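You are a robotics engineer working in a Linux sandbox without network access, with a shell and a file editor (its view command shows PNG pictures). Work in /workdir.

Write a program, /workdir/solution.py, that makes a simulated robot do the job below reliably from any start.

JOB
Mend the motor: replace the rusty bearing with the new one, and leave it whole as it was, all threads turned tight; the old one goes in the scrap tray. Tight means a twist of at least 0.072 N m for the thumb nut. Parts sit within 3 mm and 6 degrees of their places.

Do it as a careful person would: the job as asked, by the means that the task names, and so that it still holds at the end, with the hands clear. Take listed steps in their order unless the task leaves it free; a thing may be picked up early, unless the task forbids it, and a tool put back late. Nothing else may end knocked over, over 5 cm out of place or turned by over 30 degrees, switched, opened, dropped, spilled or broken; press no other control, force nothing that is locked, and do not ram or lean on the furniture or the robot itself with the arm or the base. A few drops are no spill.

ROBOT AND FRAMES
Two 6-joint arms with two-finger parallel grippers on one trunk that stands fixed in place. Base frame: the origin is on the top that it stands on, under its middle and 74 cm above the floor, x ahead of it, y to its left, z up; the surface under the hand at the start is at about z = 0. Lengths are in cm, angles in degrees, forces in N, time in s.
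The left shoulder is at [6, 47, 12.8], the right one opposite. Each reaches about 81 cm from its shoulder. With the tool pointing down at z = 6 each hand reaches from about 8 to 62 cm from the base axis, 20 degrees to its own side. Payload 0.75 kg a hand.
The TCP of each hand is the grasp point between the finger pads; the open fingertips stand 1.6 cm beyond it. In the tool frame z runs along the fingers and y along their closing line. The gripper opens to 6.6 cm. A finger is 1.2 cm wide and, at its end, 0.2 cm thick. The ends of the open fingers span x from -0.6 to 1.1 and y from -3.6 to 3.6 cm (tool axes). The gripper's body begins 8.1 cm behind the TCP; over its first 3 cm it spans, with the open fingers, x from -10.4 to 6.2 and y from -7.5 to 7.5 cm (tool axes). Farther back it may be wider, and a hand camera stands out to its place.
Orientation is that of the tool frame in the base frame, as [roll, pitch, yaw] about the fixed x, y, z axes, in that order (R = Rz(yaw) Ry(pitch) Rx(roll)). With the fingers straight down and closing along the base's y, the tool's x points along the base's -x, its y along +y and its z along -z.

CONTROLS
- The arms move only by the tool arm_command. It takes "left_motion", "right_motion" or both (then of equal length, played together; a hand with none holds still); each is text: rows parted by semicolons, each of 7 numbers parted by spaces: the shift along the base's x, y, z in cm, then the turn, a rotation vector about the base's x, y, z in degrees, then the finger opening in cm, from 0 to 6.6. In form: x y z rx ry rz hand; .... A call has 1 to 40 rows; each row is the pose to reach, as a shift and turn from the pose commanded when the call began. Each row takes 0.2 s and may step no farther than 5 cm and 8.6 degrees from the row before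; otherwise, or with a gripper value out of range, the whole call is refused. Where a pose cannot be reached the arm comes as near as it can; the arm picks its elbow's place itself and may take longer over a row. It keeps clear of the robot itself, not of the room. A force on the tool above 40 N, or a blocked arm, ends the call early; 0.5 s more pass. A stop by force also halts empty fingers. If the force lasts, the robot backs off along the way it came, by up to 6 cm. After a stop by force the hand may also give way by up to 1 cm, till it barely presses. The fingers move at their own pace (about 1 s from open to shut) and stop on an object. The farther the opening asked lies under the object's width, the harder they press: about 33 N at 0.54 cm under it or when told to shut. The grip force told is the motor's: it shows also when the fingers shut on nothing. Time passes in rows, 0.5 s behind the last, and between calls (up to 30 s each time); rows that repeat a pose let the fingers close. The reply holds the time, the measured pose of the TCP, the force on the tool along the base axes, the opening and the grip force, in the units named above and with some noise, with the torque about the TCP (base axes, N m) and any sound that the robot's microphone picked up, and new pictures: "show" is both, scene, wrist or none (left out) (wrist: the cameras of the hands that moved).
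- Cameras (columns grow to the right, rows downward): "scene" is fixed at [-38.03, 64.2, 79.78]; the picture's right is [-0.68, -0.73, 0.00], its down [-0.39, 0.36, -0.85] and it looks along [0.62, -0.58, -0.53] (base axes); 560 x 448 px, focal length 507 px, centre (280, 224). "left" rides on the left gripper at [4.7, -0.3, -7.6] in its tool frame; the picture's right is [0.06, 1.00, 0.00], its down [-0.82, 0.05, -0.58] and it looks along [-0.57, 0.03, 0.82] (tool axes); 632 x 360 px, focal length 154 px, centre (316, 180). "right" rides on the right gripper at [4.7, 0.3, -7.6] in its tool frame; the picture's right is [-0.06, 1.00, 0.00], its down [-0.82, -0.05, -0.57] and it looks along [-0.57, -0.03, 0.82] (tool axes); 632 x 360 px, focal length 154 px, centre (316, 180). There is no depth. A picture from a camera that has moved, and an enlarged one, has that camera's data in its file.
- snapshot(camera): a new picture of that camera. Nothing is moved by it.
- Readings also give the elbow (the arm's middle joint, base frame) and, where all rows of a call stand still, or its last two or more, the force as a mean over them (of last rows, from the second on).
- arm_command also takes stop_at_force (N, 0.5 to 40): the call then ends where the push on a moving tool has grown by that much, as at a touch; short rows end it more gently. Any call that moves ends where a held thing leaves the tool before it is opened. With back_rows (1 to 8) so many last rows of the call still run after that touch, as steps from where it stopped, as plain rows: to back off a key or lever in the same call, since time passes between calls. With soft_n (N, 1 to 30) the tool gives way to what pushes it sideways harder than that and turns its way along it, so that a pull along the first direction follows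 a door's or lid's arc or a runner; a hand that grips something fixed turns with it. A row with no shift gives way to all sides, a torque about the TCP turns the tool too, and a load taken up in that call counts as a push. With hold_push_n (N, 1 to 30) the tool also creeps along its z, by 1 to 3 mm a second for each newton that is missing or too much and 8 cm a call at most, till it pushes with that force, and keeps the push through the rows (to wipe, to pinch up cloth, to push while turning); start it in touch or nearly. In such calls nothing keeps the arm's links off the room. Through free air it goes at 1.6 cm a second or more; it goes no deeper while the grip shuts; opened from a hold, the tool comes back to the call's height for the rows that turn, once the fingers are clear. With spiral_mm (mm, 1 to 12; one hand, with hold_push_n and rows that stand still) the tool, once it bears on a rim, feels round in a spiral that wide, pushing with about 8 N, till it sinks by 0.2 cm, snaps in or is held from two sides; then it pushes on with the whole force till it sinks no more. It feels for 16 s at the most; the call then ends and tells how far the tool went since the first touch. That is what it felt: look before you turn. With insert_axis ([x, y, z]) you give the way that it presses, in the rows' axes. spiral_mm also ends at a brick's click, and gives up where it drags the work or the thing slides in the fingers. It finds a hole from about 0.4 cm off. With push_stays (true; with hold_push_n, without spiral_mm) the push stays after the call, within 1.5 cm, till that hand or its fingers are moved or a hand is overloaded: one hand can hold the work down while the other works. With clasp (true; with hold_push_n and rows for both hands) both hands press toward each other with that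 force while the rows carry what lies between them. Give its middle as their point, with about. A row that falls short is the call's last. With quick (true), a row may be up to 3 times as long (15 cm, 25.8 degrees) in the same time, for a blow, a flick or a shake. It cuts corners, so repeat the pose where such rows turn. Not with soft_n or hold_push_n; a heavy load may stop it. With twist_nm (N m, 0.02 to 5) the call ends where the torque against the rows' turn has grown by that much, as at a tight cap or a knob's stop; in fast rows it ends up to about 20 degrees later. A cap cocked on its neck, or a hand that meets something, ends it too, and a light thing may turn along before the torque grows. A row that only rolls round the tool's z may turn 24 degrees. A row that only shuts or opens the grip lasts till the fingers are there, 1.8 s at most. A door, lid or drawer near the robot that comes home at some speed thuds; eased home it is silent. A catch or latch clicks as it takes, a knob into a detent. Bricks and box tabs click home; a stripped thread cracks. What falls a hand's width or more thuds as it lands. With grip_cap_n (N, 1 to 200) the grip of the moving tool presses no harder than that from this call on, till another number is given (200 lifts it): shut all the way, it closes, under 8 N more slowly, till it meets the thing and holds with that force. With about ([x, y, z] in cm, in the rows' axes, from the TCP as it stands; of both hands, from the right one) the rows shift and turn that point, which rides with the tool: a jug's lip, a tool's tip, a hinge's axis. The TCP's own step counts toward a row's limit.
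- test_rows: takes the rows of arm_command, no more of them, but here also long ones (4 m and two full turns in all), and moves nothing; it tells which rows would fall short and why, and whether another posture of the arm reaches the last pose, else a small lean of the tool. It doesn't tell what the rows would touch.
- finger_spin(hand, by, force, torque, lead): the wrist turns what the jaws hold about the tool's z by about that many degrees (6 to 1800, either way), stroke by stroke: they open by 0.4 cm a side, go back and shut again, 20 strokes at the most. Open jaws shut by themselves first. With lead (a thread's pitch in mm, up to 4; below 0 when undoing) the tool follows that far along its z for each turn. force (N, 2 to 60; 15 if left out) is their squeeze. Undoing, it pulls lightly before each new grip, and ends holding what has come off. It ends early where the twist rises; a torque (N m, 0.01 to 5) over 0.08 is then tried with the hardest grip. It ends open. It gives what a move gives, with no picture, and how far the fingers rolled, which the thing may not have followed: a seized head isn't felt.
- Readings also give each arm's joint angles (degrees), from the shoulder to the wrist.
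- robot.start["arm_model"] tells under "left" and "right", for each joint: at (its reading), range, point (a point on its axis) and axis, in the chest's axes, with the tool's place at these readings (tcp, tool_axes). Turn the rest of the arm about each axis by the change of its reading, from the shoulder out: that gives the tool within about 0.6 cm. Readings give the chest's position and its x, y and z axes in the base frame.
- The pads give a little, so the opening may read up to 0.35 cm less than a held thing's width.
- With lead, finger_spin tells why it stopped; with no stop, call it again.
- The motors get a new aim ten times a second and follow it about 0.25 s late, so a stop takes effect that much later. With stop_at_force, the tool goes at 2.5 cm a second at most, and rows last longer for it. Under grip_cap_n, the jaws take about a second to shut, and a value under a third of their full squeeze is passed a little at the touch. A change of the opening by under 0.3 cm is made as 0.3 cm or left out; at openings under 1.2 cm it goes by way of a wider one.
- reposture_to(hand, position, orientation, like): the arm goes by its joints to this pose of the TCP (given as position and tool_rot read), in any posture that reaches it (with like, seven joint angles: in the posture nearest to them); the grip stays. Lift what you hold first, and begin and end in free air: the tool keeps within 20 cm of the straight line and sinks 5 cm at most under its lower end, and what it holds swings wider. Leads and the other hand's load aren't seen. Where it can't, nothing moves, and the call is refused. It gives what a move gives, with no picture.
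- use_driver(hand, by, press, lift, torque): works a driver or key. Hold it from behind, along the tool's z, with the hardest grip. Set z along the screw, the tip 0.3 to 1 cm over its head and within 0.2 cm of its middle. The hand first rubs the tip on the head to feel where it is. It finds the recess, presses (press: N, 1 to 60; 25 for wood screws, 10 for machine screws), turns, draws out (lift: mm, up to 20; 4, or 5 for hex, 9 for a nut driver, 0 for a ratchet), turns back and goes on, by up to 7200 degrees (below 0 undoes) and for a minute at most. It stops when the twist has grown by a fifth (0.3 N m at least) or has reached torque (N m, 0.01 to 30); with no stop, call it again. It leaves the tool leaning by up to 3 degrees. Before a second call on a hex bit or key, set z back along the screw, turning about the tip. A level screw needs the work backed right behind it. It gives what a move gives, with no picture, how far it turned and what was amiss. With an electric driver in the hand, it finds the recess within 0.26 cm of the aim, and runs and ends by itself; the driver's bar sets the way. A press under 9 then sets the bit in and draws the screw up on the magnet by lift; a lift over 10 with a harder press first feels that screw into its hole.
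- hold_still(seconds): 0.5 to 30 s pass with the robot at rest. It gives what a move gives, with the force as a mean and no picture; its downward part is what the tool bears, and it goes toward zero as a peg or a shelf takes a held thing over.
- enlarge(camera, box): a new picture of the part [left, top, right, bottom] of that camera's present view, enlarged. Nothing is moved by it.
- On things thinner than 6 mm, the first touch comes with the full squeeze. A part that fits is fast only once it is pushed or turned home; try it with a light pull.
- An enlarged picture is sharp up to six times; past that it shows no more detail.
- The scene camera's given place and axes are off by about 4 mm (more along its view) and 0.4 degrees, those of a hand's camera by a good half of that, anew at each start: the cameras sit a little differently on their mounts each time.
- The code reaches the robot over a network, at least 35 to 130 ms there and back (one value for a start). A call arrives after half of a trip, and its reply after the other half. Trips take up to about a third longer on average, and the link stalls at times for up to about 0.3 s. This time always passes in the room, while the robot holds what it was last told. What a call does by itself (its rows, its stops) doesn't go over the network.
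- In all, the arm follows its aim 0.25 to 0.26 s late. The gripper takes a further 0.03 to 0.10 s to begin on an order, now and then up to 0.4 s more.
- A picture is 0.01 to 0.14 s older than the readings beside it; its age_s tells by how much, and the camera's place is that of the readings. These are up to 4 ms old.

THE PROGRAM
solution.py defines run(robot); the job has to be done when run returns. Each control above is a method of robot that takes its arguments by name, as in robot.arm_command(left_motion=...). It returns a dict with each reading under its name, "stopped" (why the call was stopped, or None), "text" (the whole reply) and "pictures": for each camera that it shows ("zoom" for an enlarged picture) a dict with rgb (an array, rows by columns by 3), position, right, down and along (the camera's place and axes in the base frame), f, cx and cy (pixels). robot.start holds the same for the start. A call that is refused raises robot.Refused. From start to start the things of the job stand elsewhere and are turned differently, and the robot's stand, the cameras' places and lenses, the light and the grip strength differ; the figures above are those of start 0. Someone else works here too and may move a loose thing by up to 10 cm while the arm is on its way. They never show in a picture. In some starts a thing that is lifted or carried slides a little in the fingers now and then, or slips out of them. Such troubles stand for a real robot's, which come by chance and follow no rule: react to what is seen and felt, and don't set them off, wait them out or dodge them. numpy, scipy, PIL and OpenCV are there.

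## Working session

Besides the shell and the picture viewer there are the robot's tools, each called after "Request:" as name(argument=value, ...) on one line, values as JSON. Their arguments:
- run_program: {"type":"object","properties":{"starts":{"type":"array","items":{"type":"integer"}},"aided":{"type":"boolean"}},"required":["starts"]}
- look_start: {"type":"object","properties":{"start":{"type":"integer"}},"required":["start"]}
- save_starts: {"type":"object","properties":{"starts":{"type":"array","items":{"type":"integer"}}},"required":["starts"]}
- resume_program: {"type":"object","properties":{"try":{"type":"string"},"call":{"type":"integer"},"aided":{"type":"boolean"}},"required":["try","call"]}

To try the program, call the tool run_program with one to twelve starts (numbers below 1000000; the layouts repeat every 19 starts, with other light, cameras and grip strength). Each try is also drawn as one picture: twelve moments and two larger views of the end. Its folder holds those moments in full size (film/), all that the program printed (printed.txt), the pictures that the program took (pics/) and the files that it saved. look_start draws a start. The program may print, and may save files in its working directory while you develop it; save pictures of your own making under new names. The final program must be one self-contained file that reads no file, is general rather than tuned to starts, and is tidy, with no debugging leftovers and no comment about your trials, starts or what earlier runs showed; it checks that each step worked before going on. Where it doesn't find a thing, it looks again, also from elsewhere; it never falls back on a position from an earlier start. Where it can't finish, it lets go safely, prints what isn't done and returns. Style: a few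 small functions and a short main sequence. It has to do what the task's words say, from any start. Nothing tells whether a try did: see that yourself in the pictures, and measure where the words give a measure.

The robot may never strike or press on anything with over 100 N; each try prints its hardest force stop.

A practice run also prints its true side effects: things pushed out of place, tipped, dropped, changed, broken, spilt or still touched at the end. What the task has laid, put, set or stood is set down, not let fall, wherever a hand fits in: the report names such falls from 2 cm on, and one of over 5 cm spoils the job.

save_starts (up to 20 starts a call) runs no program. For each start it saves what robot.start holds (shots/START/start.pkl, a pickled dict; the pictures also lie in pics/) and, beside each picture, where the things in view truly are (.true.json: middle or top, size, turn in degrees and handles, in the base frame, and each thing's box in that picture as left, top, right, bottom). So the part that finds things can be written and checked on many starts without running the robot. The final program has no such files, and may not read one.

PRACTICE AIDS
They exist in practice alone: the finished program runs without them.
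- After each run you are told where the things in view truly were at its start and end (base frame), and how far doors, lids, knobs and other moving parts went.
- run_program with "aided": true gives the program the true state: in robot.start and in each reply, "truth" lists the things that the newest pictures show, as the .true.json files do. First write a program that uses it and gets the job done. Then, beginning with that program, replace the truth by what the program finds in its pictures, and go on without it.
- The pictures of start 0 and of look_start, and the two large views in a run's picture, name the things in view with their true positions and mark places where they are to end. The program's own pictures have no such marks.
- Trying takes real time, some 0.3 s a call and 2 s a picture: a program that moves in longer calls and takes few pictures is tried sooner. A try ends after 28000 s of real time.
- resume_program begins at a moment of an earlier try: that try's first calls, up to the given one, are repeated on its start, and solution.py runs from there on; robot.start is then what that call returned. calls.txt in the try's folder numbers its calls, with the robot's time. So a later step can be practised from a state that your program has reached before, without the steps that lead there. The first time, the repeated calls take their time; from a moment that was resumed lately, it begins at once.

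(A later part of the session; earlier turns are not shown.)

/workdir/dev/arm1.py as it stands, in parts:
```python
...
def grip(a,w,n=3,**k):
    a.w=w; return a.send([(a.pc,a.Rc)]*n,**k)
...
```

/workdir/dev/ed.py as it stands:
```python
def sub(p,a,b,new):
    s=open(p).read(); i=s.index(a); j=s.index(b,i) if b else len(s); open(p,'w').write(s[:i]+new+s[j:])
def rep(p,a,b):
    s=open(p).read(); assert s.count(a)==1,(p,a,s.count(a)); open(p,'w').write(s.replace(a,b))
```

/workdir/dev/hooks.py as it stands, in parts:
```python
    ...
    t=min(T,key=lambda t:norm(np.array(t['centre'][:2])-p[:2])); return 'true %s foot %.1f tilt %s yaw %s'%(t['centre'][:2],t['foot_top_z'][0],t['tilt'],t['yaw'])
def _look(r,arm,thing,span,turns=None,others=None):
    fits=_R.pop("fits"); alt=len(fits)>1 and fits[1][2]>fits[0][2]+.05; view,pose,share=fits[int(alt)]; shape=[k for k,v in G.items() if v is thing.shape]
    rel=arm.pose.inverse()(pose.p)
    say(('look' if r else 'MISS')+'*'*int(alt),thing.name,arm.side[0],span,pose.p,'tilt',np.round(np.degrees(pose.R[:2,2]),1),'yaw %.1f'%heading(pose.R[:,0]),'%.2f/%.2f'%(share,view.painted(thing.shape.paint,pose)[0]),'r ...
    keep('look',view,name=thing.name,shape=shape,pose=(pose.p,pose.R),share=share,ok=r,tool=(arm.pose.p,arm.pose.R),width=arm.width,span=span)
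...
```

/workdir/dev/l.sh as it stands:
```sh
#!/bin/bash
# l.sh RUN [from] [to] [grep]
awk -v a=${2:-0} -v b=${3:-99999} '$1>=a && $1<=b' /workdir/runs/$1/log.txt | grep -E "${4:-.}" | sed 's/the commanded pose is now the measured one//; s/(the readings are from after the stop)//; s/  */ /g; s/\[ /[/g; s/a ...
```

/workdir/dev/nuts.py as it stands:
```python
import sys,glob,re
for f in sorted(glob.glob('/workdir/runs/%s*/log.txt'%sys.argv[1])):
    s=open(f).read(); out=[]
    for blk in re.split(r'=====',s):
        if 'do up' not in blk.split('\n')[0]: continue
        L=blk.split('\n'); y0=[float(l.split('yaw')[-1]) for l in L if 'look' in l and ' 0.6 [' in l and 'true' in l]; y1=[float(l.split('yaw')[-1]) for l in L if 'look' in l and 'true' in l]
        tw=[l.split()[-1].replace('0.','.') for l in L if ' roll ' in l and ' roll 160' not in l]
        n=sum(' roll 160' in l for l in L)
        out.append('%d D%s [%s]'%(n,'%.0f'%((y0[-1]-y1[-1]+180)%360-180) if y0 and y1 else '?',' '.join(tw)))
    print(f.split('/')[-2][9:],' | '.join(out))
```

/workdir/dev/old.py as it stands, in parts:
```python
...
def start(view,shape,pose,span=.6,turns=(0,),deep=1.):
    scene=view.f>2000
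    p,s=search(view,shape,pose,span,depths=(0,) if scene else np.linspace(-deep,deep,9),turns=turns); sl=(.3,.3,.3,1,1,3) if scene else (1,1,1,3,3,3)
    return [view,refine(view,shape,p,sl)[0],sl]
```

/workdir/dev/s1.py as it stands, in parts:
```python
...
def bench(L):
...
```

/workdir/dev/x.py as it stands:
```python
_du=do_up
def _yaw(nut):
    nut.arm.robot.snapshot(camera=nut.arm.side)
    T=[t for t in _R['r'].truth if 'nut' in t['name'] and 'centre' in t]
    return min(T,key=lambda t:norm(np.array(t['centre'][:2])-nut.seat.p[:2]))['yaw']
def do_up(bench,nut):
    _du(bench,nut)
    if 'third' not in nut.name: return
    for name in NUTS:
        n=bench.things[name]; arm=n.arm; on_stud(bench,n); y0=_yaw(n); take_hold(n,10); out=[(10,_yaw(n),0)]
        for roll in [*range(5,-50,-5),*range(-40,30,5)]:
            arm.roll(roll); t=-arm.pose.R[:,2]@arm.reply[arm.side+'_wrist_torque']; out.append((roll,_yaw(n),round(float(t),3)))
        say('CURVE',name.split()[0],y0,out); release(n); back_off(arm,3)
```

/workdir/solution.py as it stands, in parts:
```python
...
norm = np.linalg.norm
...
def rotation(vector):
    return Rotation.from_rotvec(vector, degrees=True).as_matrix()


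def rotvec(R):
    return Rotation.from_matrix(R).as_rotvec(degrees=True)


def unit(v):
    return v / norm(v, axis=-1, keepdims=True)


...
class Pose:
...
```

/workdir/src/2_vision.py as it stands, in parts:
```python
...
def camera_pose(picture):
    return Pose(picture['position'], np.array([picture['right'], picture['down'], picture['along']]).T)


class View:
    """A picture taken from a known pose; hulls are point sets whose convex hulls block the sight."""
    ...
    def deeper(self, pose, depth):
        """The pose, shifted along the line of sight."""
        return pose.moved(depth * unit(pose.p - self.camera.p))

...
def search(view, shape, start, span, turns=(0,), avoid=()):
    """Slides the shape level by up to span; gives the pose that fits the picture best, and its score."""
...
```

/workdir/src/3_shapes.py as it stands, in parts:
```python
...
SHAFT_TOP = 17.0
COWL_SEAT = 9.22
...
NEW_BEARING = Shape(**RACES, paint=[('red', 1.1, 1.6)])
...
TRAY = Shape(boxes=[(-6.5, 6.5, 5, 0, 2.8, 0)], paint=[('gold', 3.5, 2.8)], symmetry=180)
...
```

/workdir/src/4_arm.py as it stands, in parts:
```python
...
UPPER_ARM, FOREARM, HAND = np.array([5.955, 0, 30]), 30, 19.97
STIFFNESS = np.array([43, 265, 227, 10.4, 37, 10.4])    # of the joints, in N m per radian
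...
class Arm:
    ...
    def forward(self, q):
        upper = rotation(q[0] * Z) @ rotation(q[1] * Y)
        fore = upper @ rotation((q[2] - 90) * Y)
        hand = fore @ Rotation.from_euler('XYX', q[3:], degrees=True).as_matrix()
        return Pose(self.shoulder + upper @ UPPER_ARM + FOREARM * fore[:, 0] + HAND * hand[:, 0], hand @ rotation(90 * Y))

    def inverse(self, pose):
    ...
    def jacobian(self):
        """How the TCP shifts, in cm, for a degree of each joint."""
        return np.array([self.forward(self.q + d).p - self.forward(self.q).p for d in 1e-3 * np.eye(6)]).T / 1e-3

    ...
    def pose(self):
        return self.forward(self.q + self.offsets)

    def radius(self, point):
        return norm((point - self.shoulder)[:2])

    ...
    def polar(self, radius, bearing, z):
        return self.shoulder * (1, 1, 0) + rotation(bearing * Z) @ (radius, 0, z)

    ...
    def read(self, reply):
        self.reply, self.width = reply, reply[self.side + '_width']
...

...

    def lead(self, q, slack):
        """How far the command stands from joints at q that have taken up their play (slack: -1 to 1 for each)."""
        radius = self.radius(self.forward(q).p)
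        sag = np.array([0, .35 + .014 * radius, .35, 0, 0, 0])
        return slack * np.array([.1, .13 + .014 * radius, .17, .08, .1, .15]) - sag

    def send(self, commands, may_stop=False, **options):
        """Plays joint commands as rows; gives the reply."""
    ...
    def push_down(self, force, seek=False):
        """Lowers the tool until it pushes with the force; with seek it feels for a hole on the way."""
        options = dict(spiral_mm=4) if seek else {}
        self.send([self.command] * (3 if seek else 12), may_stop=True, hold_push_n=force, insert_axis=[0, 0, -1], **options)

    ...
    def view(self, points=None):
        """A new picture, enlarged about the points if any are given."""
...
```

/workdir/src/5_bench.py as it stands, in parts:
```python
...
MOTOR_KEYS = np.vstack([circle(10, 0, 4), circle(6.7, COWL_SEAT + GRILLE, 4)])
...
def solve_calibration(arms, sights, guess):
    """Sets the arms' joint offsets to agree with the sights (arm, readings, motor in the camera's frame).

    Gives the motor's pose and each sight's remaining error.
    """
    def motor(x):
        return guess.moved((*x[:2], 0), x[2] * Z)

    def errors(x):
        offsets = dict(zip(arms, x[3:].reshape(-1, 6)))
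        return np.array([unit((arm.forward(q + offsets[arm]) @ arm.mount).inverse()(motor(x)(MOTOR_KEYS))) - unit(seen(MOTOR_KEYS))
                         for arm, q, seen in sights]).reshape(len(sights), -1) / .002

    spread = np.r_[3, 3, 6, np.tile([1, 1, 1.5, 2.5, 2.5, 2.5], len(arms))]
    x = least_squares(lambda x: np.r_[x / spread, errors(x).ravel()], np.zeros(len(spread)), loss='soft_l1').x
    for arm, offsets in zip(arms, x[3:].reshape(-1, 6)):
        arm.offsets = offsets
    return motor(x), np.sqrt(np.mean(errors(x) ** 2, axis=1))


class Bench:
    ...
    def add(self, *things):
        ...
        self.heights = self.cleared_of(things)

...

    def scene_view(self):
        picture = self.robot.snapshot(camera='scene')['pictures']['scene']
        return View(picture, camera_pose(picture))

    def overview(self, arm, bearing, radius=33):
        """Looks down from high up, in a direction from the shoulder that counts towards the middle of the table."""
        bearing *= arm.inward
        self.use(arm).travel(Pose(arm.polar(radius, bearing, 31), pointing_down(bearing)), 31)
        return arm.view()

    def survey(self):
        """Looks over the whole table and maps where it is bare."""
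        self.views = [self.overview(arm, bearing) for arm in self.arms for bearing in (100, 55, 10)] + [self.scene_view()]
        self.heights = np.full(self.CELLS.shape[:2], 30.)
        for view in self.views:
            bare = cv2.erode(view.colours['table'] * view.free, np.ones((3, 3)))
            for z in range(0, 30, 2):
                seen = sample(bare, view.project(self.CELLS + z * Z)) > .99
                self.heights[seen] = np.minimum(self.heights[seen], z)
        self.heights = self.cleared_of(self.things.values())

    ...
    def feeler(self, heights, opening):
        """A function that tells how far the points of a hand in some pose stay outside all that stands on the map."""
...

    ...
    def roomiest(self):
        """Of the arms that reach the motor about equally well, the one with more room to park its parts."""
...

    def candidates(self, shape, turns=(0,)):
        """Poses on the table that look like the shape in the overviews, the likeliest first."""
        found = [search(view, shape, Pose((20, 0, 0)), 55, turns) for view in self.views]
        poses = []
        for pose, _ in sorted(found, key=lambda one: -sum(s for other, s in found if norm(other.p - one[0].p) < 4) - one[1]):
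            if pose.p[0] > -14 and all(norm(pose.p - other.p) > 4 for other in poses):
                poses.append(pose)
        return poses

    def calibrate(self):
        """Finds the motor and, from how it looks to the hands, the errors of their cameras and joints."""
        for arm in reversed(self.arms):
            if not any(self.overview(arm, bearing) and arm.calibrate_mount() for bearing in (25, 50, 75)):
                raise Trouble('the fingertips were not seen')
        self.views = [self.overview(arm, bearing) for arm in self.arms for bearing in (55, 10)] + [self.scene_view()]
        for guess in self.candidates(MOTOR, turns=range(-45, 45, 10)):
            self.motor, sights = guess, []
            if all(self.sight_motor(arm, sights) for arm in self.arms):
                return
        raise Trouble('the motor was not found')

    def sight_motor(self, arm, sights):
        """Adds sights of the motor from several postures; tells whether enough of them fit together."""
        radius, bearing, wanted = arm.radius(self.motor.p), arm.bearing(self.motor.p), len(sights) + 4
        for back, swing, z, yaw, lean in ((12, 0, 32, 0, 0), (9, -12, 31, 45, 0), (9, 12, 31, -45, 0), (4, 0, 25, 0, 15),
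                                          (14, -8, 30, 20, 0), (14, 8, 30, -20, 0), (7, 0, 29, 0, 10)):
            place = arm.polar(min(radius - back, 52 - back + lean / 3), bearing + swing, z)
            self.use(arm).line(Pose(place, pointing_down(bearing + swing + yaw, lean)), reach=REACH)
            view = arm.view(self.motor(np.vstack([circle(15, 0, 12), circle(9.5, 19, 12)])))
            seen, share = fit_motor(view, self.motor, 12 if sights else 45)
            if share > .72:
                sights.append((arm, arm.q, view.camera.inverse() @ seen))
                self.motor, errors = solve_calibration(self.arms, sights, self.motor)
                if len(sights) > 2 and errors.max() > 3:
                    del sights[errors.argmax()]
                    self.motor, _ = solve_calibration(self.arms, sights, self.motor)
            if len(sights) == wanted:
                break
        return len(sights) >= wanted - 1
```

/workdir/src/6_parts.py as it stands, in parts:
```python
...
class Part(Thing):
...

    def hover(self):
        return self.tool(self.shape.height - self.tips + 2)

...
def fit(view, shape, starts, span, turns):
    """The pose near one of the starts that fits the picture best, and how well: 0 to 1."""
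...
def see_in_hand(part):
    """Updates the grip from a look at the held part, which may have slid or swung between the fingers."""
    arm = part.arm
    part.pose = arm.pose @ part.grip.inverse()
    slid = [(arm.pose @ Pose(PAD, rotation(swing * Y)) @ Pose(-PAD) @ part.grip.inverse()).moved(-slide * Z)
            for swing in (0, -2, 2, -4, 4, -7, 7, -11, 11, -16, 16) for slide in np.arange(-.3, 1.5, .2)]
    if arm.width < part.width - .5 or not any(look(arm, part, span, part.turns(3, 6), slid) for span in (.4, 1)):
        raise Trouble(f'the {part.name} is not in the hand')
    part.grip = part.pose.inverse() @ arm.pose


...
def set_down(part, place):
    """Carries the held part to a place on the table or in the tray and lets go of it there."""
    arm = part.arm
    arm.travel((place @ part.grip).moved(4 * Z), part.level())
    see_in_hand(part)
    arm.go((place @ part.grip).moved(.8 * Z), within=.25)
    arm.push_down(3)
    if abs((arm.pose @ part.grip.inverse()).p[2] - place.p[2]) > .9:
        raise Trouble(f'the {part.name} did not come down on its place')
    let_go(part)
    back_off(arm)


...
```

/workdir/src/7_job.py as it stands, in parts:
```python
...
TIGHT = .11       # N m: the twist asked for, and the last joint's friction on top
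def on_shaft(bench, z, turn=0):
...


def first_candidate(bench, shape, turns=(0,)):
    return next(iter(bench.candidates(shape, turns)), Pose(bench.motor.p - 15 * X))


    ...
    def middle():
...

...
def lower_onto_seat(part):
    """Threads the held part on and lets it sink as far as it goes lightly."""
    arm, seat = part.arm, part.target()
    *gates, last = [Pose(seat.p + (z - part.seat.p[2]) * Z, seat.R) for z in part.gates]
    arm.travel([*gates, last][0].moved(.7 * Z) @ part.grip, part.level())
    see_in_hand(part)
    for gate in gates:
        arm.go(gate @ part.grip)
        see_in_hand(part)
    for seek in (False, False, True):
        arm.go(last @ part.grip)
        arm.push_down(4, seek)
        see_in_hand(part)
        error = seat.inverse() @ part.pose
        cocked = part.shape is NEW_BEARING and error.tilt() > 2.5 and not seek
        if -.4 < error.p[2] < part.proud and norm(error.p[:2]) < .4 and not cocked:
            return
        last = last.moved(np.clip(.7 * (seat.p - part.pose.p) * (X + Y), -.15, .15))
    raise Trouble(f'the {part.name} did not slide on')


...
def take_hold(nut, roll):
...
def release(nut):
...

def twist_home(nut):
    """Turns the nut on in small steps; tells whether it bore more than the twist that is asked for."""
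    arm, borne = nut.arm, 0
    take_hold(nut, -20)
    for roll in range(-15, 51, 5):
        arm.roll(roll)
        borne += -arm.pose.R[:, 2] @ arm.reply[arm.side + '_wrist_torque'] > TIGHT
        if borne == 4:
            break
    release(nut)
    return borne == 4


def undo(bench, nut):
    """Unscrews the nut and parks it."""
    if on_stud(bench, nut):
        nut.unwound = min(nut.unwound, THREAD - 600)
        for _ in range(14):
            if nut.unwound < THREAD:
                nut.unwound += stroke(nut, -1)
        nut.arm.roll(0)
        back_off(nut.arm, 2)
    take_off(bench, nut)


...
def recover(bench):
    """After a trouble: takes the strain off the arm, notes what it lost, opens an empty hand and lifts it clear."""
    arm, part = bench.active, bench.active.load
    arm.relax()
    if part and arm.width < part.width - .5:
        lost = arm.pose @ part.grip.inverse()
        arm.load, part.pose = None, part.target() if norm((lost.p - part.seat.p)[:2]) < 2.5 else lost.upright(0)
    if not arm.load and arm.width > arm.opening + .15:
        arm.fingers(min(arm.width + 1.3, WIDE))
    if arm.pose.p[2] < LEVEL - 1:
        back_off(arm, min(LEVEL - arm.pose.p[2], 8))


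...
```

View /tmp/m.png

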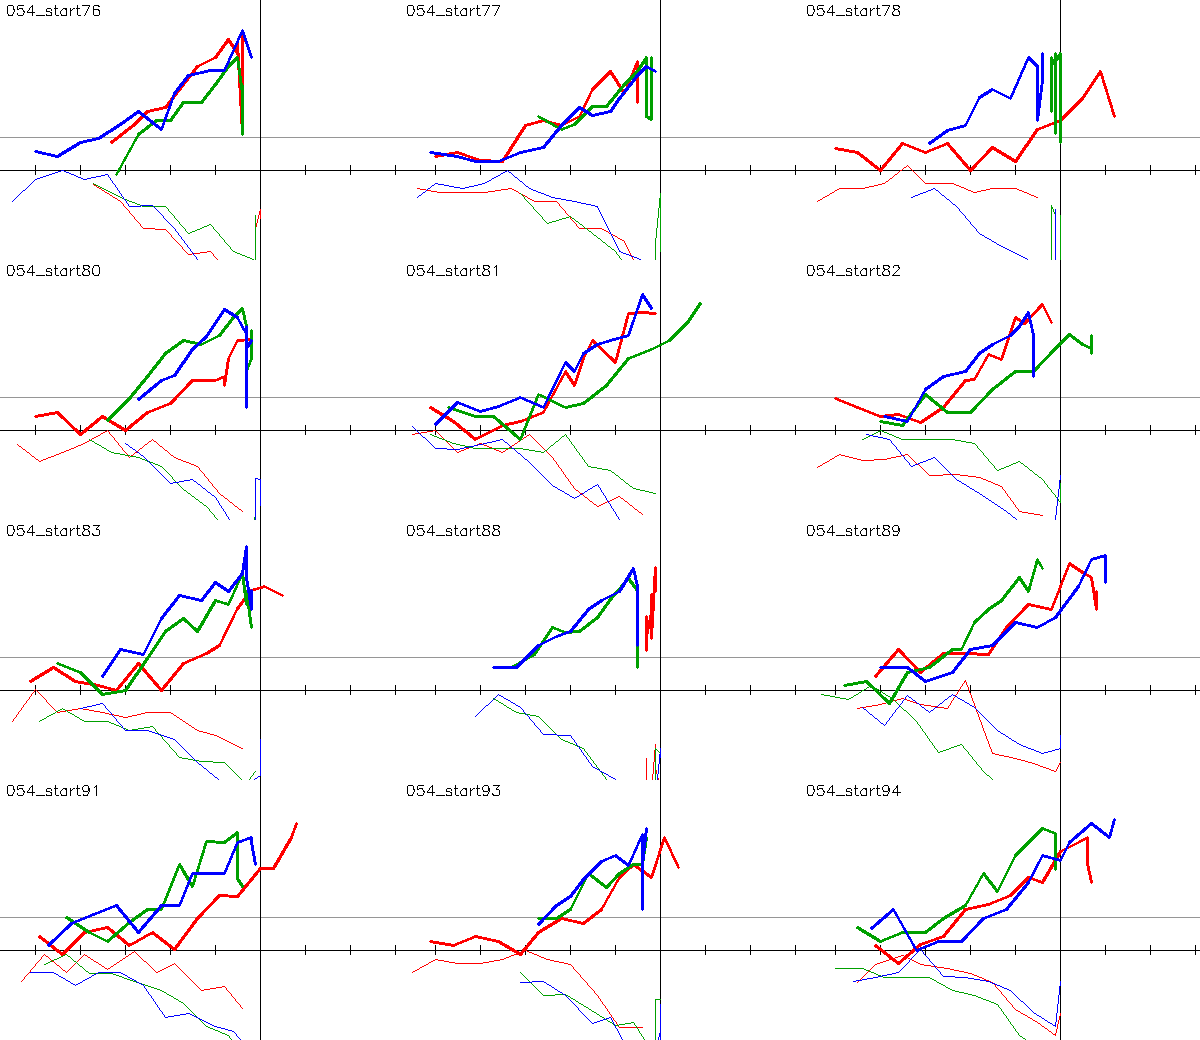

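```bash
cd /workdir; a=$(grep "===== 13" runs/054_start78/log.txt | awk '{print $1}'); b=$(grep "===== 14" runs/054_start78/log.txt | awk '{print $1}'); dev/l.sh 054_start78 $((a+20)) $b | cut -c1-175; python3 dev/nuts.py 054 | sed -E 's/(\| [^|]*\[([^ ]* ){6}).*\| ([^|]*\[([^ ]* ){5}).*/\1 | \3/' | cut -c1-120; grep -h "crack" runs/0*/log.txt | head
```

```text
 642 822.3 push_down [30.28 4.06 15. ] F [-0.5 1.9 1.4] w1.54
 643 822.3 look first l 0.4 [30.24 4.04 12.57] tilt [-0.2 0.2] yaw -0.1 0.91/1.00 rel [-0.04 0.01 2.41] w1.54 true [30.4, 3.9] foot 12.4 tilt 2 yaw -66.0
 648 828.7 push_down [30.34 3.95 14.53] F [-2.3 2.5 10.9] w1.50
 649 828.7 look first l 0.4 [30.19 4.08 12.14] tilt [0.8 -0.2] yaw -0.0 0.80/1.00 rel [0.12 0. 2.39] w1.50 true [30.4, 4.0] foot 12.1 tilt 0 yaw -76.0
 652 830.8 look first l 0.6 [30.19 4.08 12.24] tilt [-0.7 1.5] yaw -0.1 0.84/1.00 rel [0.14 0.02 2.31] w3.01 true [30.4, 4.0] foot 12.1 tilt 0 yaw -76.0
 658 839.6 roll 160 159 [30.37 4.04 13.94] F [2.4 -2.1 -4.8] w1.50 Tz 0.03 0.03
 665 850.8 roll 160 159 [30.25 4.15 13.92] F [-0.4 0.9 0.6] w1.50 Tz -0.03 -0.03
 672 861.9 roll 160 159 [30.32 4.09 13.83] F [3.1 -5. -0.2] w1.54 Tz 0.01 0.01
 682 875.2 roll 160 159 [30.33 4.09 13.81] F [0.5 -1.4 -0.2] w1.50 Tz 0.02 0.02
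 689 886.1 roll 160 159 [30.34 4.06 13.89] F [3.2 -4.8 0.4] w1.50 Tz 0.01 0.01
 694 895.7 roll 160 159 [30.29 4.08 13.82] F [-3.5 4.8 -2.4] w1.50 Tz 0.01 0.01
 706 910.7 STOP  row 14 (left hand): the torque grew by the amount asked; 
 708 912.6 roll 160 107 [30.77 4.26 13.92] F [-0.7 0.1 3.4] w1.40 Tz 0.01 0.01
 714 919.2 roll -15 -16 [30.29 4.11 13.95] F [2.1 -3. 0.1] w1.54 Tz 0.11 0.11
 715 919.9 roll -10 -11 [30.28 4.1 13.95] F [1.7 -2.4 0. ] w1.50 Tz 0.12 0.12
 716 920.8 roll -5 -6 [30.28 4.1 13.95] F [0.7 -1.3 0.4] w1.50 Tz 0.15 0.15
 717 921.6 roll 0 -1 [30.27 4.09 13.95] F [1.6 -1.9 0.5] w1.50 Tz 0.2 0.20
 721 924.4 look first l 0.5 [30.22 4.08 11.74] tilt [-1. 1.7] yaw -0.1 0.80/1.00 rel [0.05 0.04 3.1 ] w3.01 true [30.4, 4.0] foot 11.6 tilt 0 yaw -77.0
 722 925.2 ===== 14 do up the second
76 7 D26 [.12 .08 .17 .20 .27] | 7 D23 [.11 .07 .14 .24 .22] | 7 D23 [.22 .25 .25 .16 -.11 -.09 -.13 -.24 -.24 -.18 -.19
77 7 D21 [.19 .24 .28 .17] | 7 D22 [.14 .19 .23 .26] | 7 D17 [.15 .25 .27 .16 -.26 -.16 -.13 -.13 -.07 -.07 -.04 -.05 -.
78 7 D1 [.11 .12 .15 .20] | 7 D25 [.09 .08 .21 .25 .20 .14]  | 7 D23 [.09 .16 .21 .24 .16 
80 7 D13 [.08 .12 .20 .23 .16] | 7 D25 [.15 .12 .15 .27] | 7 D21 [.09 .18 .26 .18 .16 -.18 -.14 -.08 -.06 -.02 -.06 -.00
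81 7 D21 [.22 .27 .27 .26] | 7 D10 [.10 .15 .13 .16 .22] | 7 D21 [.13 .23 .24 .26 -.19 -.15 -.17 -.13 -.06 -.01 -.05 -.0
82 7 D19 [.10 .23 .21 .22 .18] | 7 D27 [.13 .13 .17 .20] | 7 D25 [.22 .18 .13 .15 -.19 -.18 -.13 -.11 -.10 -.10 -.06 -.0
83 7 D13 [.10 .24 .20 .15 .08 .08 .18] | 7 D38 [.25 .20 .16 .16] | 7 D24 [.15 .07 .12 .27 .28 -.13 -.10 -.09 -.05 -.05 -
88 7 D29 [.08 .21 .22 .20 .11] | 7 D24 [.13 .11 .17 .30 .26] | 7 D25 [.22 .15 .12 .14 -.23 -.17 -.15 -.13 -.12 -.23 -.31
89 8 D72 [.23 .16 .12 .14] | 7 D26 [.17 .26 .22 .24] | 7 D11 [.11 .17 .18 .18 -.16 -.18 -.16 -.15 -.14 .02 -.04 -.03 -.0
91 7 D9 [.22 .24 .15 .12] | 7 D22 [.23 .21 .14 .14] | 7 D19 [.19 .26 .15 .14 -.13 -.08 -.09 -.03 -.05 -.00 -.04 -.01 -.0
93 7 D13 [.18 .25 .26 .18] | 7 D22 [.14 .13 .23 .25] | 7 D22 [.06 .12 .23 .25 .18 -.17 -.17 -.10 -.03 -.02 -.00 -.02 -.0
94 7 D12 [.19 .17 .09 .14 .21] | 7 D20 [.20 .20 .16 .16] | 7 D10 [.06 .14 .14 .15 .22 -.14 -.19 -.16 -.13 -.07 -.05 -.04
```

```bash
cd /workdir; cat > /tmp/e.py <<'E'
exec(open('dev/ed.py').read())
p='src/7_job.py'
sub(p,'def twist_home','def undo','''def twist_home(nut, readings=7):
    """Turns the nut on in small steps; tells whether so many readings showed more than the twist that is asked for."""
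    arm = nut.arm
    take_hold(nut, -20)
    for roll in range(-15, 61, 5):
        arm.roll(roll)
        readings -= -arm.pose.R[:, 2] @ arm.reply[arm.side + '_wrist_torque'] > TIGHT
        if not readings:
            break
    release(nut)
    return not readings


''')
E
python3 /tmp/e.py; dev/l.sh 054_start76 640 700 | cut -c1-170; echo; dev/l.sh 054_start93 1110 1175 | cut -c1-170
```

```text
 640 812.7 ===== 13 do up the first
 650 828.1 HOOK look TypeError("_look() got an unexpected keyword argument 'least_share'")
 652 829.6 MISS first r 0.5 [12.26 -12.83 0.16] tilt [-0.4 -1. ] yaw 17.0 0.87/1.00 rel [0.05 0.05 2.78] w2.97 
 652 829.6 TROUBLE the first is not between the fingers
 658 837.0 HOOK look TypeError("_look() got an unexpected keyword argument 'least_share'")
 665 845.0 look first r 2.5 [12.26 -12.83 0.16] tilt [0. 0.] yaw 47.0 0.00/0.00 rel [2.34 -4.29 27.24] w6.57 true [7.5, -10.5] foot -0.2 tilt 90 yaw -123.0
 668 851.9 HOOK look TypeError("_look() got an unexpected keyword argument 'least_share'")
 670 853.2 look* first r 0.5 [6.95 -9.73 0.89] tilt [48.9 -29.8] yaw -31.4 0.84/1.00 rel [1.24 -0.09 2.35] w2.97 true [7.5, -10.5] foot -0.2 tilt 90 yaw -123.0
 674 856.4 look first r 0.4 [6.93 -9.96 2.38] tilt [48.5 -30.4] yaw -20.6 0.89/1.00 rel [1.28 -0.03 1.77] w1.51 true [7.4, -10.7] foot 1.3 tilt 90 yaw -122.0
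 674 856.4 park first [2.5 -14.5 0.27]
 678 868.4 look first r 0.4 [2.42 -14.3 4.43] tilt [-17.7 -5.2] yaw -164.2 0.90/1.00 rel [1.25 -0.02 1.84] w1.51 true [1.9, -14.5] foot 3.9 tilt 21 yaw 178.0
 682 874.6 push_down [2.92 -14.38 2.53] F [-0.3 -0.8 5.2] w1.51
 685 876.4 MISS first r 0.6 [3.07 -14.38 0.3 ] tilt [-18.2 -4.7] yaw -163.5 0.32/1.00 rel [1.7 0.06 1.4 ] w3.02 true [2.4, -14.6] foot 0.0 tilt 0 yaw 178.0
 690 884.7 HOOK look TypeError("_look() got an unexpected keyword argument 'least_share'")
 692 886.1 look first r 0.5 [2.78 -14.29 0.02] tilt [0.3 -0. ] yaw 76.3 0.85/1.00 rel [-0.13 0.02 2.75] w3.02 true [2.4, -14.6] foot 0.0 tilt 0 yaw 178.0
 697 889.7 look first r 0.4 [2.72 -14.37 1.53] tilt [1.8 -1.6] yaw 77.0 0.88/1.00 rel [-0.04 -0.02 2.33] w1.51 true [2.4, -14.7] foot 1.4 tilt 1 yaw 179.0

1111 1261.5 look fan wheel l 0.4 [13.51 22.3 1.64] tilt [-0.1 0.1] yaw -7.8 0.93/1.00 rel [0.43 0. 2. ] w2.07 true [13.5, 22.1] foot 1.5 tilt 0 yaw -98.0
1115 1266.8 look fan wheel l 0.4 [25.17 4.1 18.49] tilt [-0.1 0.1] yaw 0.0 0.92/1.00 rel [0.43 0. 2. ] w2.07 true [25.2, 3.8] foot 18.3 tilt 0 yaw -90.0
1122 1274.9 push_down [25.15 3.91 19.07] F [-1.7 2. 4.2] w2.07
1123 1274.9 look fan wheel l 0.4 [25.04 4.23 17.02] tilt [-0.3 1. ] yaw 0.7 0.89/1.00 rel [0.43 0. 2. ] w2.07 true [25.0, 4.0] foot 16.7 tilt 1 yaw -90.0
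1128 1281.4 push_down [25.15 3.87 16.83] F [-1.4 2.9 1.4] w2.07
1129 1281.4 look fan wheel l 0.4 [25.03 4.27 14.82] tilt [0.4 -0.8] yaw 0.2 0.91/1.00 rel [0.44 0. 2. ] w2.07 true [25.0, 4.0] foot 14.5 tilt 1 yaw -90.0
1140 1297.4 STOP  row 3 (left hand): it sank and bears again, or is held from two sides; 
1140 1297.4 SPIRAL ['the left tool went since the first touch: [0.0, 0.01, -0.57]']
1142 1299.2 push_down [25.18 3.81 18.56] F [-0.6 1. 5. ] w2.05
1143 1299.2 look* fan wheel l 0.4 [24.98 4.3 16.57] tilt [3.4 -7.1] yaw 4.7 0.87/1.00 rel [0.63 -0. 1.94] w2.05 true [25.0, 3.9] foot 15.4 tilt 8 yaw -86.0
1143 1299.2 TROUBLE the fan wheel did not slide on
1146 1303.3 look fan wheel l 0.4 [24.97 4.38 20.12] tilt [3.5 -7.5] yaw 4.8 0.85/1.00 rel [0.62 -0. 1.94] w2.05 true [25.0, 3.9] foot 18.9 tilt 8 yaw -86.0
1148 1304.5 look fan wheel l 0.4 [25.11 4.06 18.54] tilt [-0.3 0. ] yaw 0.3 0.85/1.00 rel [0.62 -0. 1.93] w2.05 true [25.1, 3.8] foot 18.3 tilt 0 yaw -90.0
1152 1310.3 push_down [25.08 4.06 16.37] F [-1. 2.2 0.4] w2.05
1153 1310.3 look fan wheel l 0.4 [25.03 4.21 14.34] tilt [0. 1.] yaw 0.3 0.84/1.00 rel [0.62 -0. 1.93] w2.05 true [25.0, 4.0] foot 14.0 tilt 1 yaw -90.0
1156 1312.2 look fan wheel l 0.6 [25.04 4.22 13.86] tilt [0.2 -0.2] yaw 1.0 0.83/1.00 rel [0.7 0.02 2.39] w3.45 true [25.0, 4.0] foot 13.6 tilt 1 yaw -89.0
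1157 1313.2 ===== 17 fit the collar
1161 1318.5 HOOK look TypeError("_look() got an unexpected keyword argument 'least_share'")
1163 1319.7 look* collar l 0.5 [24.25 22.06 0.07] tilt [-0.1 0. ] yaw 12.8 0.97/1.00 rel [0.38 -0.13 2.26] w3.45 true [24.3, 21.9] foot 0.0 tilt 0 yaw -77.0
1165 1321.7 grasp [24.28 21.77 2.02] F [2.4 -3.1 6. ] w1.86
1167 1322.7 look collar l 0.4 [23.89 22.31 1.46] tilt [0.2 -0.7] yaw 12.5 0.99/1.00 rel [0.27 0.01 1.91] w1.86 true [23.9, 22.1] foot 1.4 tilt 1 yaw -77.0
1171 1327.5 look collar l 0.4 [25.08 4.08 18.44] tilt [0.8 -2. ] yaw 0.0 0.82/1.00 rel [0.28 0.01 1.94] w1.86 true [25.1, 3.8] foot 18.3 tilt 0 yaw -89.0
1175 1333.2 push_down [25.07 4.08 18.17] F [-1.3 1.8 7.1] w1.86
```

```bash
cd /workdir; cat > /tmp/e.py <<'E'
exec(open('dev/ed.py').read())
p='src/7_job.py'
rep(p,'''        arm.push_down(4, seek)
        see_in_hand(part)
''','''        arm.push_down(4, seek)
        if part.in_hand().p[2] > seat.p[2] + part.proud:
            arm.push_down(4)
        see_in_hand(part)
''')
rep(p,'lost = arm.pose @ part.grip.inverse()','lost = part.in_hand()')
rep(p,'''def first_candidate(bench, shape, turns=(0,)):
''','''def first_candidate(bench, shape, turns=(0,)):
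    """Where the search for a thing will begin: where it showed in the overviews, or else beside the motor."""
''')
p='src/6_parts.py'
s=open(p).read()
s=s.replace('part.pose = arm.pose @ part.grip.inverse()','part.pose = part.in_hand()').replace('(arm.pose @ part.grip.inverse()).p[2]','part.in_hand().p[2]')
s=s.replace('''    def hover(self):
''','''    def in_hand(self):
        """Its pose if it is still held as it was."""
        return self.arm.pose @ self.grip.inverse()

    def hover(self):
''')
open(p,'w').write(s)
rep('dev/hooks.py','turns=None,others=None):','turns=None,others=None,**_):')
E
python3 /tmp/e.py; awk 'length>120 {print FILENAME":"FNR": "$0}' src/*.py
```

```text
src/2_vision.py:87:         self.grain = cv2.GaussianBlur(directions * (self.free / ((gx * gx + gy * gy).sum(2) + 12))[..., None], (0, 0), 2)
src/3_shapes.py:26: RACES = dict(rounds=[(1.6, .06, 1.6)], rings=[(0, 0, r, 1.6) for r in (.615, .896, 1.305)], bulk=[(0, 0, .45, 1.6, 5.6)])
src/3_shapes.py:42:         lines += [np.array(ends) * (1, side, 1) for ends in ((near, far), (far, up_far), (near, outer), (outer, up_near))]
src/4_arm.py:34:         return Pose(self.shoulder + upper @ UPPER_ARM + FOREARM * fore[:, 0] + HAND * hand[:, 0], hand @ rotation(90 * Y))
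src/4_arm.py:39:         rise = np.arctan2(norm(wrist[:2]), wrist[2]) - np.arctan2(FOREARM * np.sin(bend), upper + FOREARM * np.cos(bend))
src/4_arm.py:87:         position, orientation, like = (list(self.reply[self.side + key]) for key in ('_position', '_tool_rot', '_joint angles'))
src/4_arm.py:103:             rows = [(*(pose.p - origin.p), *rotvec(pose.R @ origin.R.T), self.opening) for pose in map(self.forward, chunk)]
src/4_arm.py:119:         count = int(max(norm(end.p - start.p) / shift, norm(rotvec(end.R @ start.R.T)) / turn, abs(b[5] - a[5]) / 24) + .999)
src/4_arm.py:135:         ends = np.array([(self.radius(end.p), self.bearing(end.p), end.p[2], self.inverse(end)[5]) for end in (start, target)])
src/4_arm.py:136:         leans = [rotation(-bearing * Z) @ end.R @ rotation(-roll * Z) for end, (_, bearing, _, roll) in zip((start, target), ends)]
src/4_arm.py:179:         q, bend = self.inverse(target) - self.offsets, np.degrees(np.degrees(self.jacobian()[2]) / 100 * force / STIFFNESS)
src/4_arm.py:199:         self.send([self.command] * (3 if seek else 12), may_stop=True, hold_push_n=force, insert_axis=[0, 0, -1], **options)
src/4_arm.py:226:         pose, _ = max((search(view, tips, view.deeper(Pose(), depth), .9) for depth in np.arange(-.8, .81, .1)), key=merit)
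src/5_bench.py:32:         return np.array([unit((arm.forward(q + offsets[arm]) @ arm.mount).inverse()(motor(x)(MOTOR_KEYS))) - unit(seen(MOTOR_KEYS))
src/5_bench.py:83:         self.views = [self.overview(arm, bearing) for arm in self.arms for bearing in (100, 55, 10)] + [self.scene_view()]
src/5_bench.py:111:         heights = np.select([around < 1, around < 6.4, around < 12.5], [SHAFT_TOP, 13.5, np.minimum(heights, COWL_SEAT)], heights)
src/5_bench.py:144:         for pose, _ in sorted(found, key=lambda one: -sum(s for other, s in found if norm(other.p - one[0].p) < 4) - one[1]):
src/5_bench.py:164:         for back, swing, z, yaw, lean in ((12, 0, 32, 0, 0), (9, -12, 31, 45, 0), (9, 12, 31, -45, 0), (4, 0, 25, 0, 15),
src/6_parts.py:125:     pose, share = fit(view, thing.shape, [view.deeper(thing.pose, depth) for depth in (0, -.3, .3, -.7, .7)], span, turns)
src/6_parts.py:337:     feel, room = bench.feeler(heights, part.opening), bench.CELL * distance_transform_edt(heights == 0) - part.shape.radius
src/6_parts.py:342:             pose = Pose(place + part.shape.radius * norm(attitude[:2, 2]) * Z, rotation((arm.bearing(place) + turn) * Z) @ attitude)
src/7_job.py:21:     tray, spare, arm = first_candidate(bench, TRAY, range(0, 180, 10)), first_candidate(bench, NEW_BEARING), bench.roomiest()
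src/7_job.py:28:               Part('new bearing', NEW_BEARING, seat, bench.nearest(seat, spare), 3.2, .25, (17.5, 14.2), 2.2, 1.6, spare))
src/7_job.py:106:     """The middle of the part's top; on a bearing, which cocks easily, towards its high side and the fingertips' middle."""
```

```bash
cd /workdir; cp -r src /tmp/src_before_tidy; cat > /tmp/e.py <<'E'
exec(open('dev/ed.py').read())
p='src/2_vision.py'
rep(p,'''        self.grain = cv2.GaussianBlur(directions * (self.free / ((gx * gx + gy * gy).sum(2) + 12))[..., None], (0, 0), 2)
''','''        weight = self.free / ((gx * gx + gy * gy).sum(2) + 12)
        self.grain = cv2.GaussianBlur(directions * weight[..., None], (0, 0), 2)
''')
p='src/3_shapes.py'
rep(p,'''for r in (.615, .896, 1.305)], bulk=''','''for r in (.615, .896, 1.305)],
             bulk=''')
rep(p,'''        lines += [np.array(ends) * (1, side, 1) for ends in ((near, far), (far, up_far), (near, outer), (outer, up_near))]
''','''        lines += list(np.array([(near, far), (far, up_far), (near, outer), (outer, up_near)]) * (1, side, 1))
''')
p='src/4_arm.py'
rep(p,'''        return Pose(self.shoulder + upper @ UPPER_ARM + FOREARM * fore[:, 0] + HAND * hand[:, 0], hand @ rotation(90 * Y))
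''','''        wrist = self.shoulder + upper @ UPPER_ARM + FOREARM * fore[:, 0]
        return Pose(wrist + HAND * hand[:, 0], hand @ rotation(90 * Y))
''')
rep(p,'''        rise = np.arctan2(norm(wrist[:2]), wrist[2]) - np.arctan2(FOREARM * np.sin(bend), upper + FOREARM * np.cos(bend))
''','''        rise = np.arctan2(norm(wrist[:2]), wrist[2])
        rise -= np.arctan2(FOREARM * np.sin(bend), upper + FOREARM * np.cos(bend))
''')
sub(p,'''        position, orientation, like = (list''','''    def lead(''','''        p, angles, q = (list(self.reply[self.side + key]) for key in ('_position', '_tool_rot', '_joint angles'))
        with suppress(self.robot.Refused):
            self.read(self.robot.reposture_to(hand=self.side, position=p, orientation=angles, like=q))

''')
rep(p,'''            rows = [(*(pose.p - origin.p), *rotvec(pose.R @ origin.R.T), self.opening) for pose in map(self.forward, chunk)]
''','''            rows = [(*(pose.p - origin.p), *rotvec(pose.R @ origin.R.T), self.opening)
                    for pose in map(self.forward, chunk)]
''')
rep(p,'''        count = int(max(norm(end.p - start.p) / shift, norm(rotvec(end.R @ start.R.T)) / turn, abs(b[5] - a[5]) / 24) + .999)
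        return list(np.linspace(a, b, max(count, 1) + 1)[1:])
''','''        count = max(norm(end.p - start.p) / shift, norm(rotvec(end.R @ start.R.T)) / turn, abs(b[5] - a[5]) / 24, 1)
        return list(np.linspace(a, b, int(count + .999) + 1)[1:])
''')
rep(p,'''        ends = np.array([(self.radius(end.p), self.bearing(end.p), end.p[2], self.inverse(end)[5]) for end in (start, target)])
        leans = [rotation(-bearing * Z) @ end.R @ rotation(-roll * Z) for end, (_, bearing, _, roll) in zip((start, target), ends)]
''','''        ends = np.array([(self.radius(end.p), self.bearing(end.p), end.p[2], self.inverse(end)[5])
                         for end in (start, target)])
        leans = [rotation(-bearing * Z) @ end.R @ rotation(-roll * Z)
                 for end, (_, bearing, _, roll) in zip((start, target), ends)]
''')
rep(p,'''        q, bend = self.inverse(target) - self.offsets, np.degrees(np.degrees(self.jacobian()[2]) / 100 * force / STIFFNESS)
''','''        torques = force * np.degrees(self.jacobian()[2]) / 100
        q, bend = self.inverse(target) - self.offsets, np.degrees(torques / STIFFNESS)
''')
rep(p,'''        options = dict(spiral_mm=4) if seek else {}
        self.send([self.command] * (3 if seek else 12), may_stop=True,''','''        rows, options = (3, dict(spiral_mm=4)) if seek else (12, {})
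        self.send([self.command] * rows, may_stop=True,''')
rep(p,'''        pose, _ = max((search(view, tips, view.deeper(Pose(), depth), .9) for depth in np.arange(-.8, .81, .1)), key=merit)
''','''        starts = [view.deeper(Pose(), depth) for depth in np.arange(-.8, .81, .1)]
        pose, _ = max((search(view, tips, start, .9) for start in starts), key=merit)
''')
p='src/5_bench.py'
sub(p,'''        return np.array([unit((arm.forward(q + offsets''','''    spread = ''','''        cameras = [arm.forward(q + offsets[arm]) @ arm.mount for arm, q, _ in sights]
        expected = np.array([(camera.inverse() @ motor(x))(MOTOR_KEYS) for camera in cameras])
        seen = np.array([pose(MOTOR_KEYS) for *_, pose in sights])
        return (unit(expected) - unit(seen)).reshape(len(sights), -1) / .002

''')
rep(p,'''        self.views = [self.overview(arm, bearing) for arm in self.arms for bearing in (100, 55, 10)] + [self.scene_view()]
''','''        self.look_around(100, 55, 10)
''')
rep(p,'''        self.views = [self.overview(arm, bearing) for arm in self.arms for bearing in (55, 10)] + [self.scene_view()]
''','''        self.look_around(55, 10)
''')
sub(p,'    def scene_view','    def overview','')
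rep(p,'''    def survey(self):''','''    def look_around(self, *bearings):
        self.views = [self.overview(arm, bearing) for arm in self.arms for bearing in bearings]
        picture = self.robot.snapshot(camera='scene')['pictures']['scene']
        self.views.append(View(picture, camera_pose(picture)))

    def survey(self):''')
rep(p,'''        heights = np.select([around < 1, around < 6.4, around < 12.5], [SHAFT_TOP, 13.5, np.minimum(heights, COWL_SEAT)], heights)
''','''        heights = np.select([around < 1, around < 6.4, around < 12.5],
                            [SHAFT_TOP, 13.5, np.minimum(heights, COWL_SEAT)], heights)
''')
rep(p,'''        poses = []
        for pose, _ in sorted(found, key=lambda one: -sum(s for other, s in found if norm(other.p - one[0].p) < 4) - one[1]):
''','''        backed = [(pose, score + sum(s for other, s in found if norm(other.p - pose.p) < 4)) for pose, score in found]
        poses = []
        for pose, _ in sorted(backed, key=merit, reverse=True):
''')
sub(p,'''        for back, swing, z, yaw, lean in ((12''','''            place = arm.polar(min(radius''','''        postures = [(12, 0, 32, 0, 0), (9, -12, 31, 45, 0), (9, 12, 31, -45, 0), (4, 0, 25, 0, 15),
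                    (14, -8, 30, 20, 0), (14, 8, 30, -20, 0), (7, 0, 29, 0, 10)]
        for back, swing, z, yaw, lean in postures:
''')
p='src/6_parts.py'
rep(p,'''    pose, share = fit(view, thing.shape, [view.deeper(thing.pose, depth) for depth in (0, -.3, .3, -.7, .7)], span, turns)
''','''    starts = [view.deeper(thing.pose, depth) for depth in (0, -.3, .3, -.7, .7)]
    pose, share = fit(view, thing.shape, starts, span, turns)
''')
rep(p,'''    feel, room = bench.feeler(heights, part.opening), bench.CELL * distance_transform_edt(heights == 0) - part.shape.radius
''','''    feel, raised = bench.feeler(heights, part.opening), part.shape.radius * norm(attitude[:2, 2])
    room = bench.CELL * distance_transform_edt(heights == 0) - part.shape.radius
''')
rep(p,'place + part.shape.radius * norm(attitude[:2, 2]) * Z,','place + raised * Z,')
p='src/7_job.py'
rep(p,'''    tray, spare, arm = first_candidate(bench, TRAY, range(0, 180, 10)), first_candidate(bench, NEW_BEARING), bench.roomiest()
    seat = on_shaft(bench, 11.4)
''','''    tray, spare = first_candidate(bench, TRAY, range(0, 180, 10)), first_candidate(bench, NEW_BEARING)
    arm, seat = bench.roomiest(), on_shaft(bench, 11.4)
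''')
rep(p,'''3.2, .25, (17.5, 14.2), 2.2, 1.6, spare))''','''3.2, .25, (17.5, 14.2),
                   proud=2.2, pressing=1.6, pose=spare))''')
rep(p,'''"""The middle of the part's top; on a bearing, which cocks easily, towards its high side and the fingertips' middle."""''','''"""The middle of the part's top; a bearing cocks easily, so it is pressed towards its high side."""''')
# 'bearing' as a direction is confusing beside the ball bearings
import re,glob
for f in glob.glob('src/*.py'):
    out=[]
    for l in open(f):
        if not re.search(r"(new|rusty|the|a) bearing",l): l=re.sub(r'\bbearing(s?)\b',r'azimuth\1',l)
        out.append(l)
    open(f,'w').write(''.join(out))
E
python3 /tmp/e.py; awk 'length>120 {print FILENAME":"FNR": "$0}' src/*.py; grep -n "bearing" src/*.py | cut -c1-150; grep -n "bearing(" dev/hooks.py; dev/b.sh -; python3 - <<'E'
import ast,builtins,symtable
src=open('/workdir/solution.py').read().split('# ======== DEV')[0]
t=symtable.symtable(src,'s','exec'); g={s.get_name() for s in t.get_symbols() if s.is_assigned() or s.is_imported() or s.is_namespace()}
used=set()
def walk(t):
    for s in t.get_symbols():
        if s.is_referenced() and s.is_global():
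            used.add(s.get_name())
            if s.get_name() not in g and not hasattr(builtins,s.get_name()): print('undefined',s.get_name(),t.get_name())
        if t.get_type()=='function' and s.is_local() and not s.is_referenced() and s.get_name() not in('_','self') and not any(c.lookup(s.get_name()) for c in t.get_children() if s.get_name() in c.get_identifiers()): print('unused local',t.get_name(),s.get_name())
    for c in t.get_children(): walk(c)
walk(t); print('unused',g-used)
attrs={n.attr for n in ast.walk(ast.parse(src)) if isinstance(n,ast.Attribute)}
print([f.name for c in ast.walk(ast.parse(src)) if isinstance(c,ast.ClassDef) for f in c.body if isinstance(f,ast.FunctionDef) and f.name not in attrs and f.name[0]!='_'])
E
```

```text
src/1_geometry.py:1:"""Replaces the rusty bearing of the motor and puts the motor together again.
src/7_job.py:18:    """Finds the motor, the tray and the new bearing, and shares the parts out between the arms."""
src/7_job.py:27:              Part('rusty bearing', OLD_BEARING, seat, bench.nearest(seat, tray), 3.2, .2, (17.6,), pressing=1.6),
src/7_job.py:28:              Part('new bearing', NEW_BEARING, seat, bench.nearest(seat, spare), 3.2, .25, (17.5, 14.2),
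src/7_job.py:53:    """Has the arm that will fit the new bearing see where the old one sits."""
src/7_job.py:107:    """The middle of the part's top; a bearing cocks easily, so it is pressed towards its high side."""
src/8_main.py:7:         ('see how the bearing sits', measure_seat, 'rusty bearing', 'new bearing'),
src/8_main.py:8:         ('put the rusty bearing in the scrap tray', scrap, 'rusty bearing', 'scrap tray'),
src/8_main.py:9:         *[(f'fit the {name}', put_on, name) for name in ('new bearing', 'end shield')],
src/8_main.py:24:    print('The motor has its new bearing and is whole again.')
1490 lines
unused local __init__ corners
unused local sample image
unused local genexpr .0
unused local finger_hull width
unused local finger_hull side
unused local genexpr .0
unused local send origin
unused local genexpr .0
unused local travel level
unused local travel radius
unused local view_of margin
unused local genexpr .0
unused local errors offsets
unused local look_around azimuths
unused local genexpr .0
unused local genexpr .0
unused local genexpr .0
unused local candidates shape
unused local candidates turns
unused local genexpr .0
unused local genexpr .0
unused local genexpr .0
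unused local genexpr .0
unused local mislaid tilts
unused local mislaid floor
unused local side_grips pose
unused local genexpr .0
unused local genexpr .0
unused local genexpr .0
unused local turned pose
unused local turned period
unused local genexpr .0
unused local genexpr .0
unused local genexpr .0
unused local genexpr .0
unused local genexpr .0
unused local genexpr .0
unused {'THIRDS', 'undo', 'put_on', 'run', 'do_up'}
[]
```

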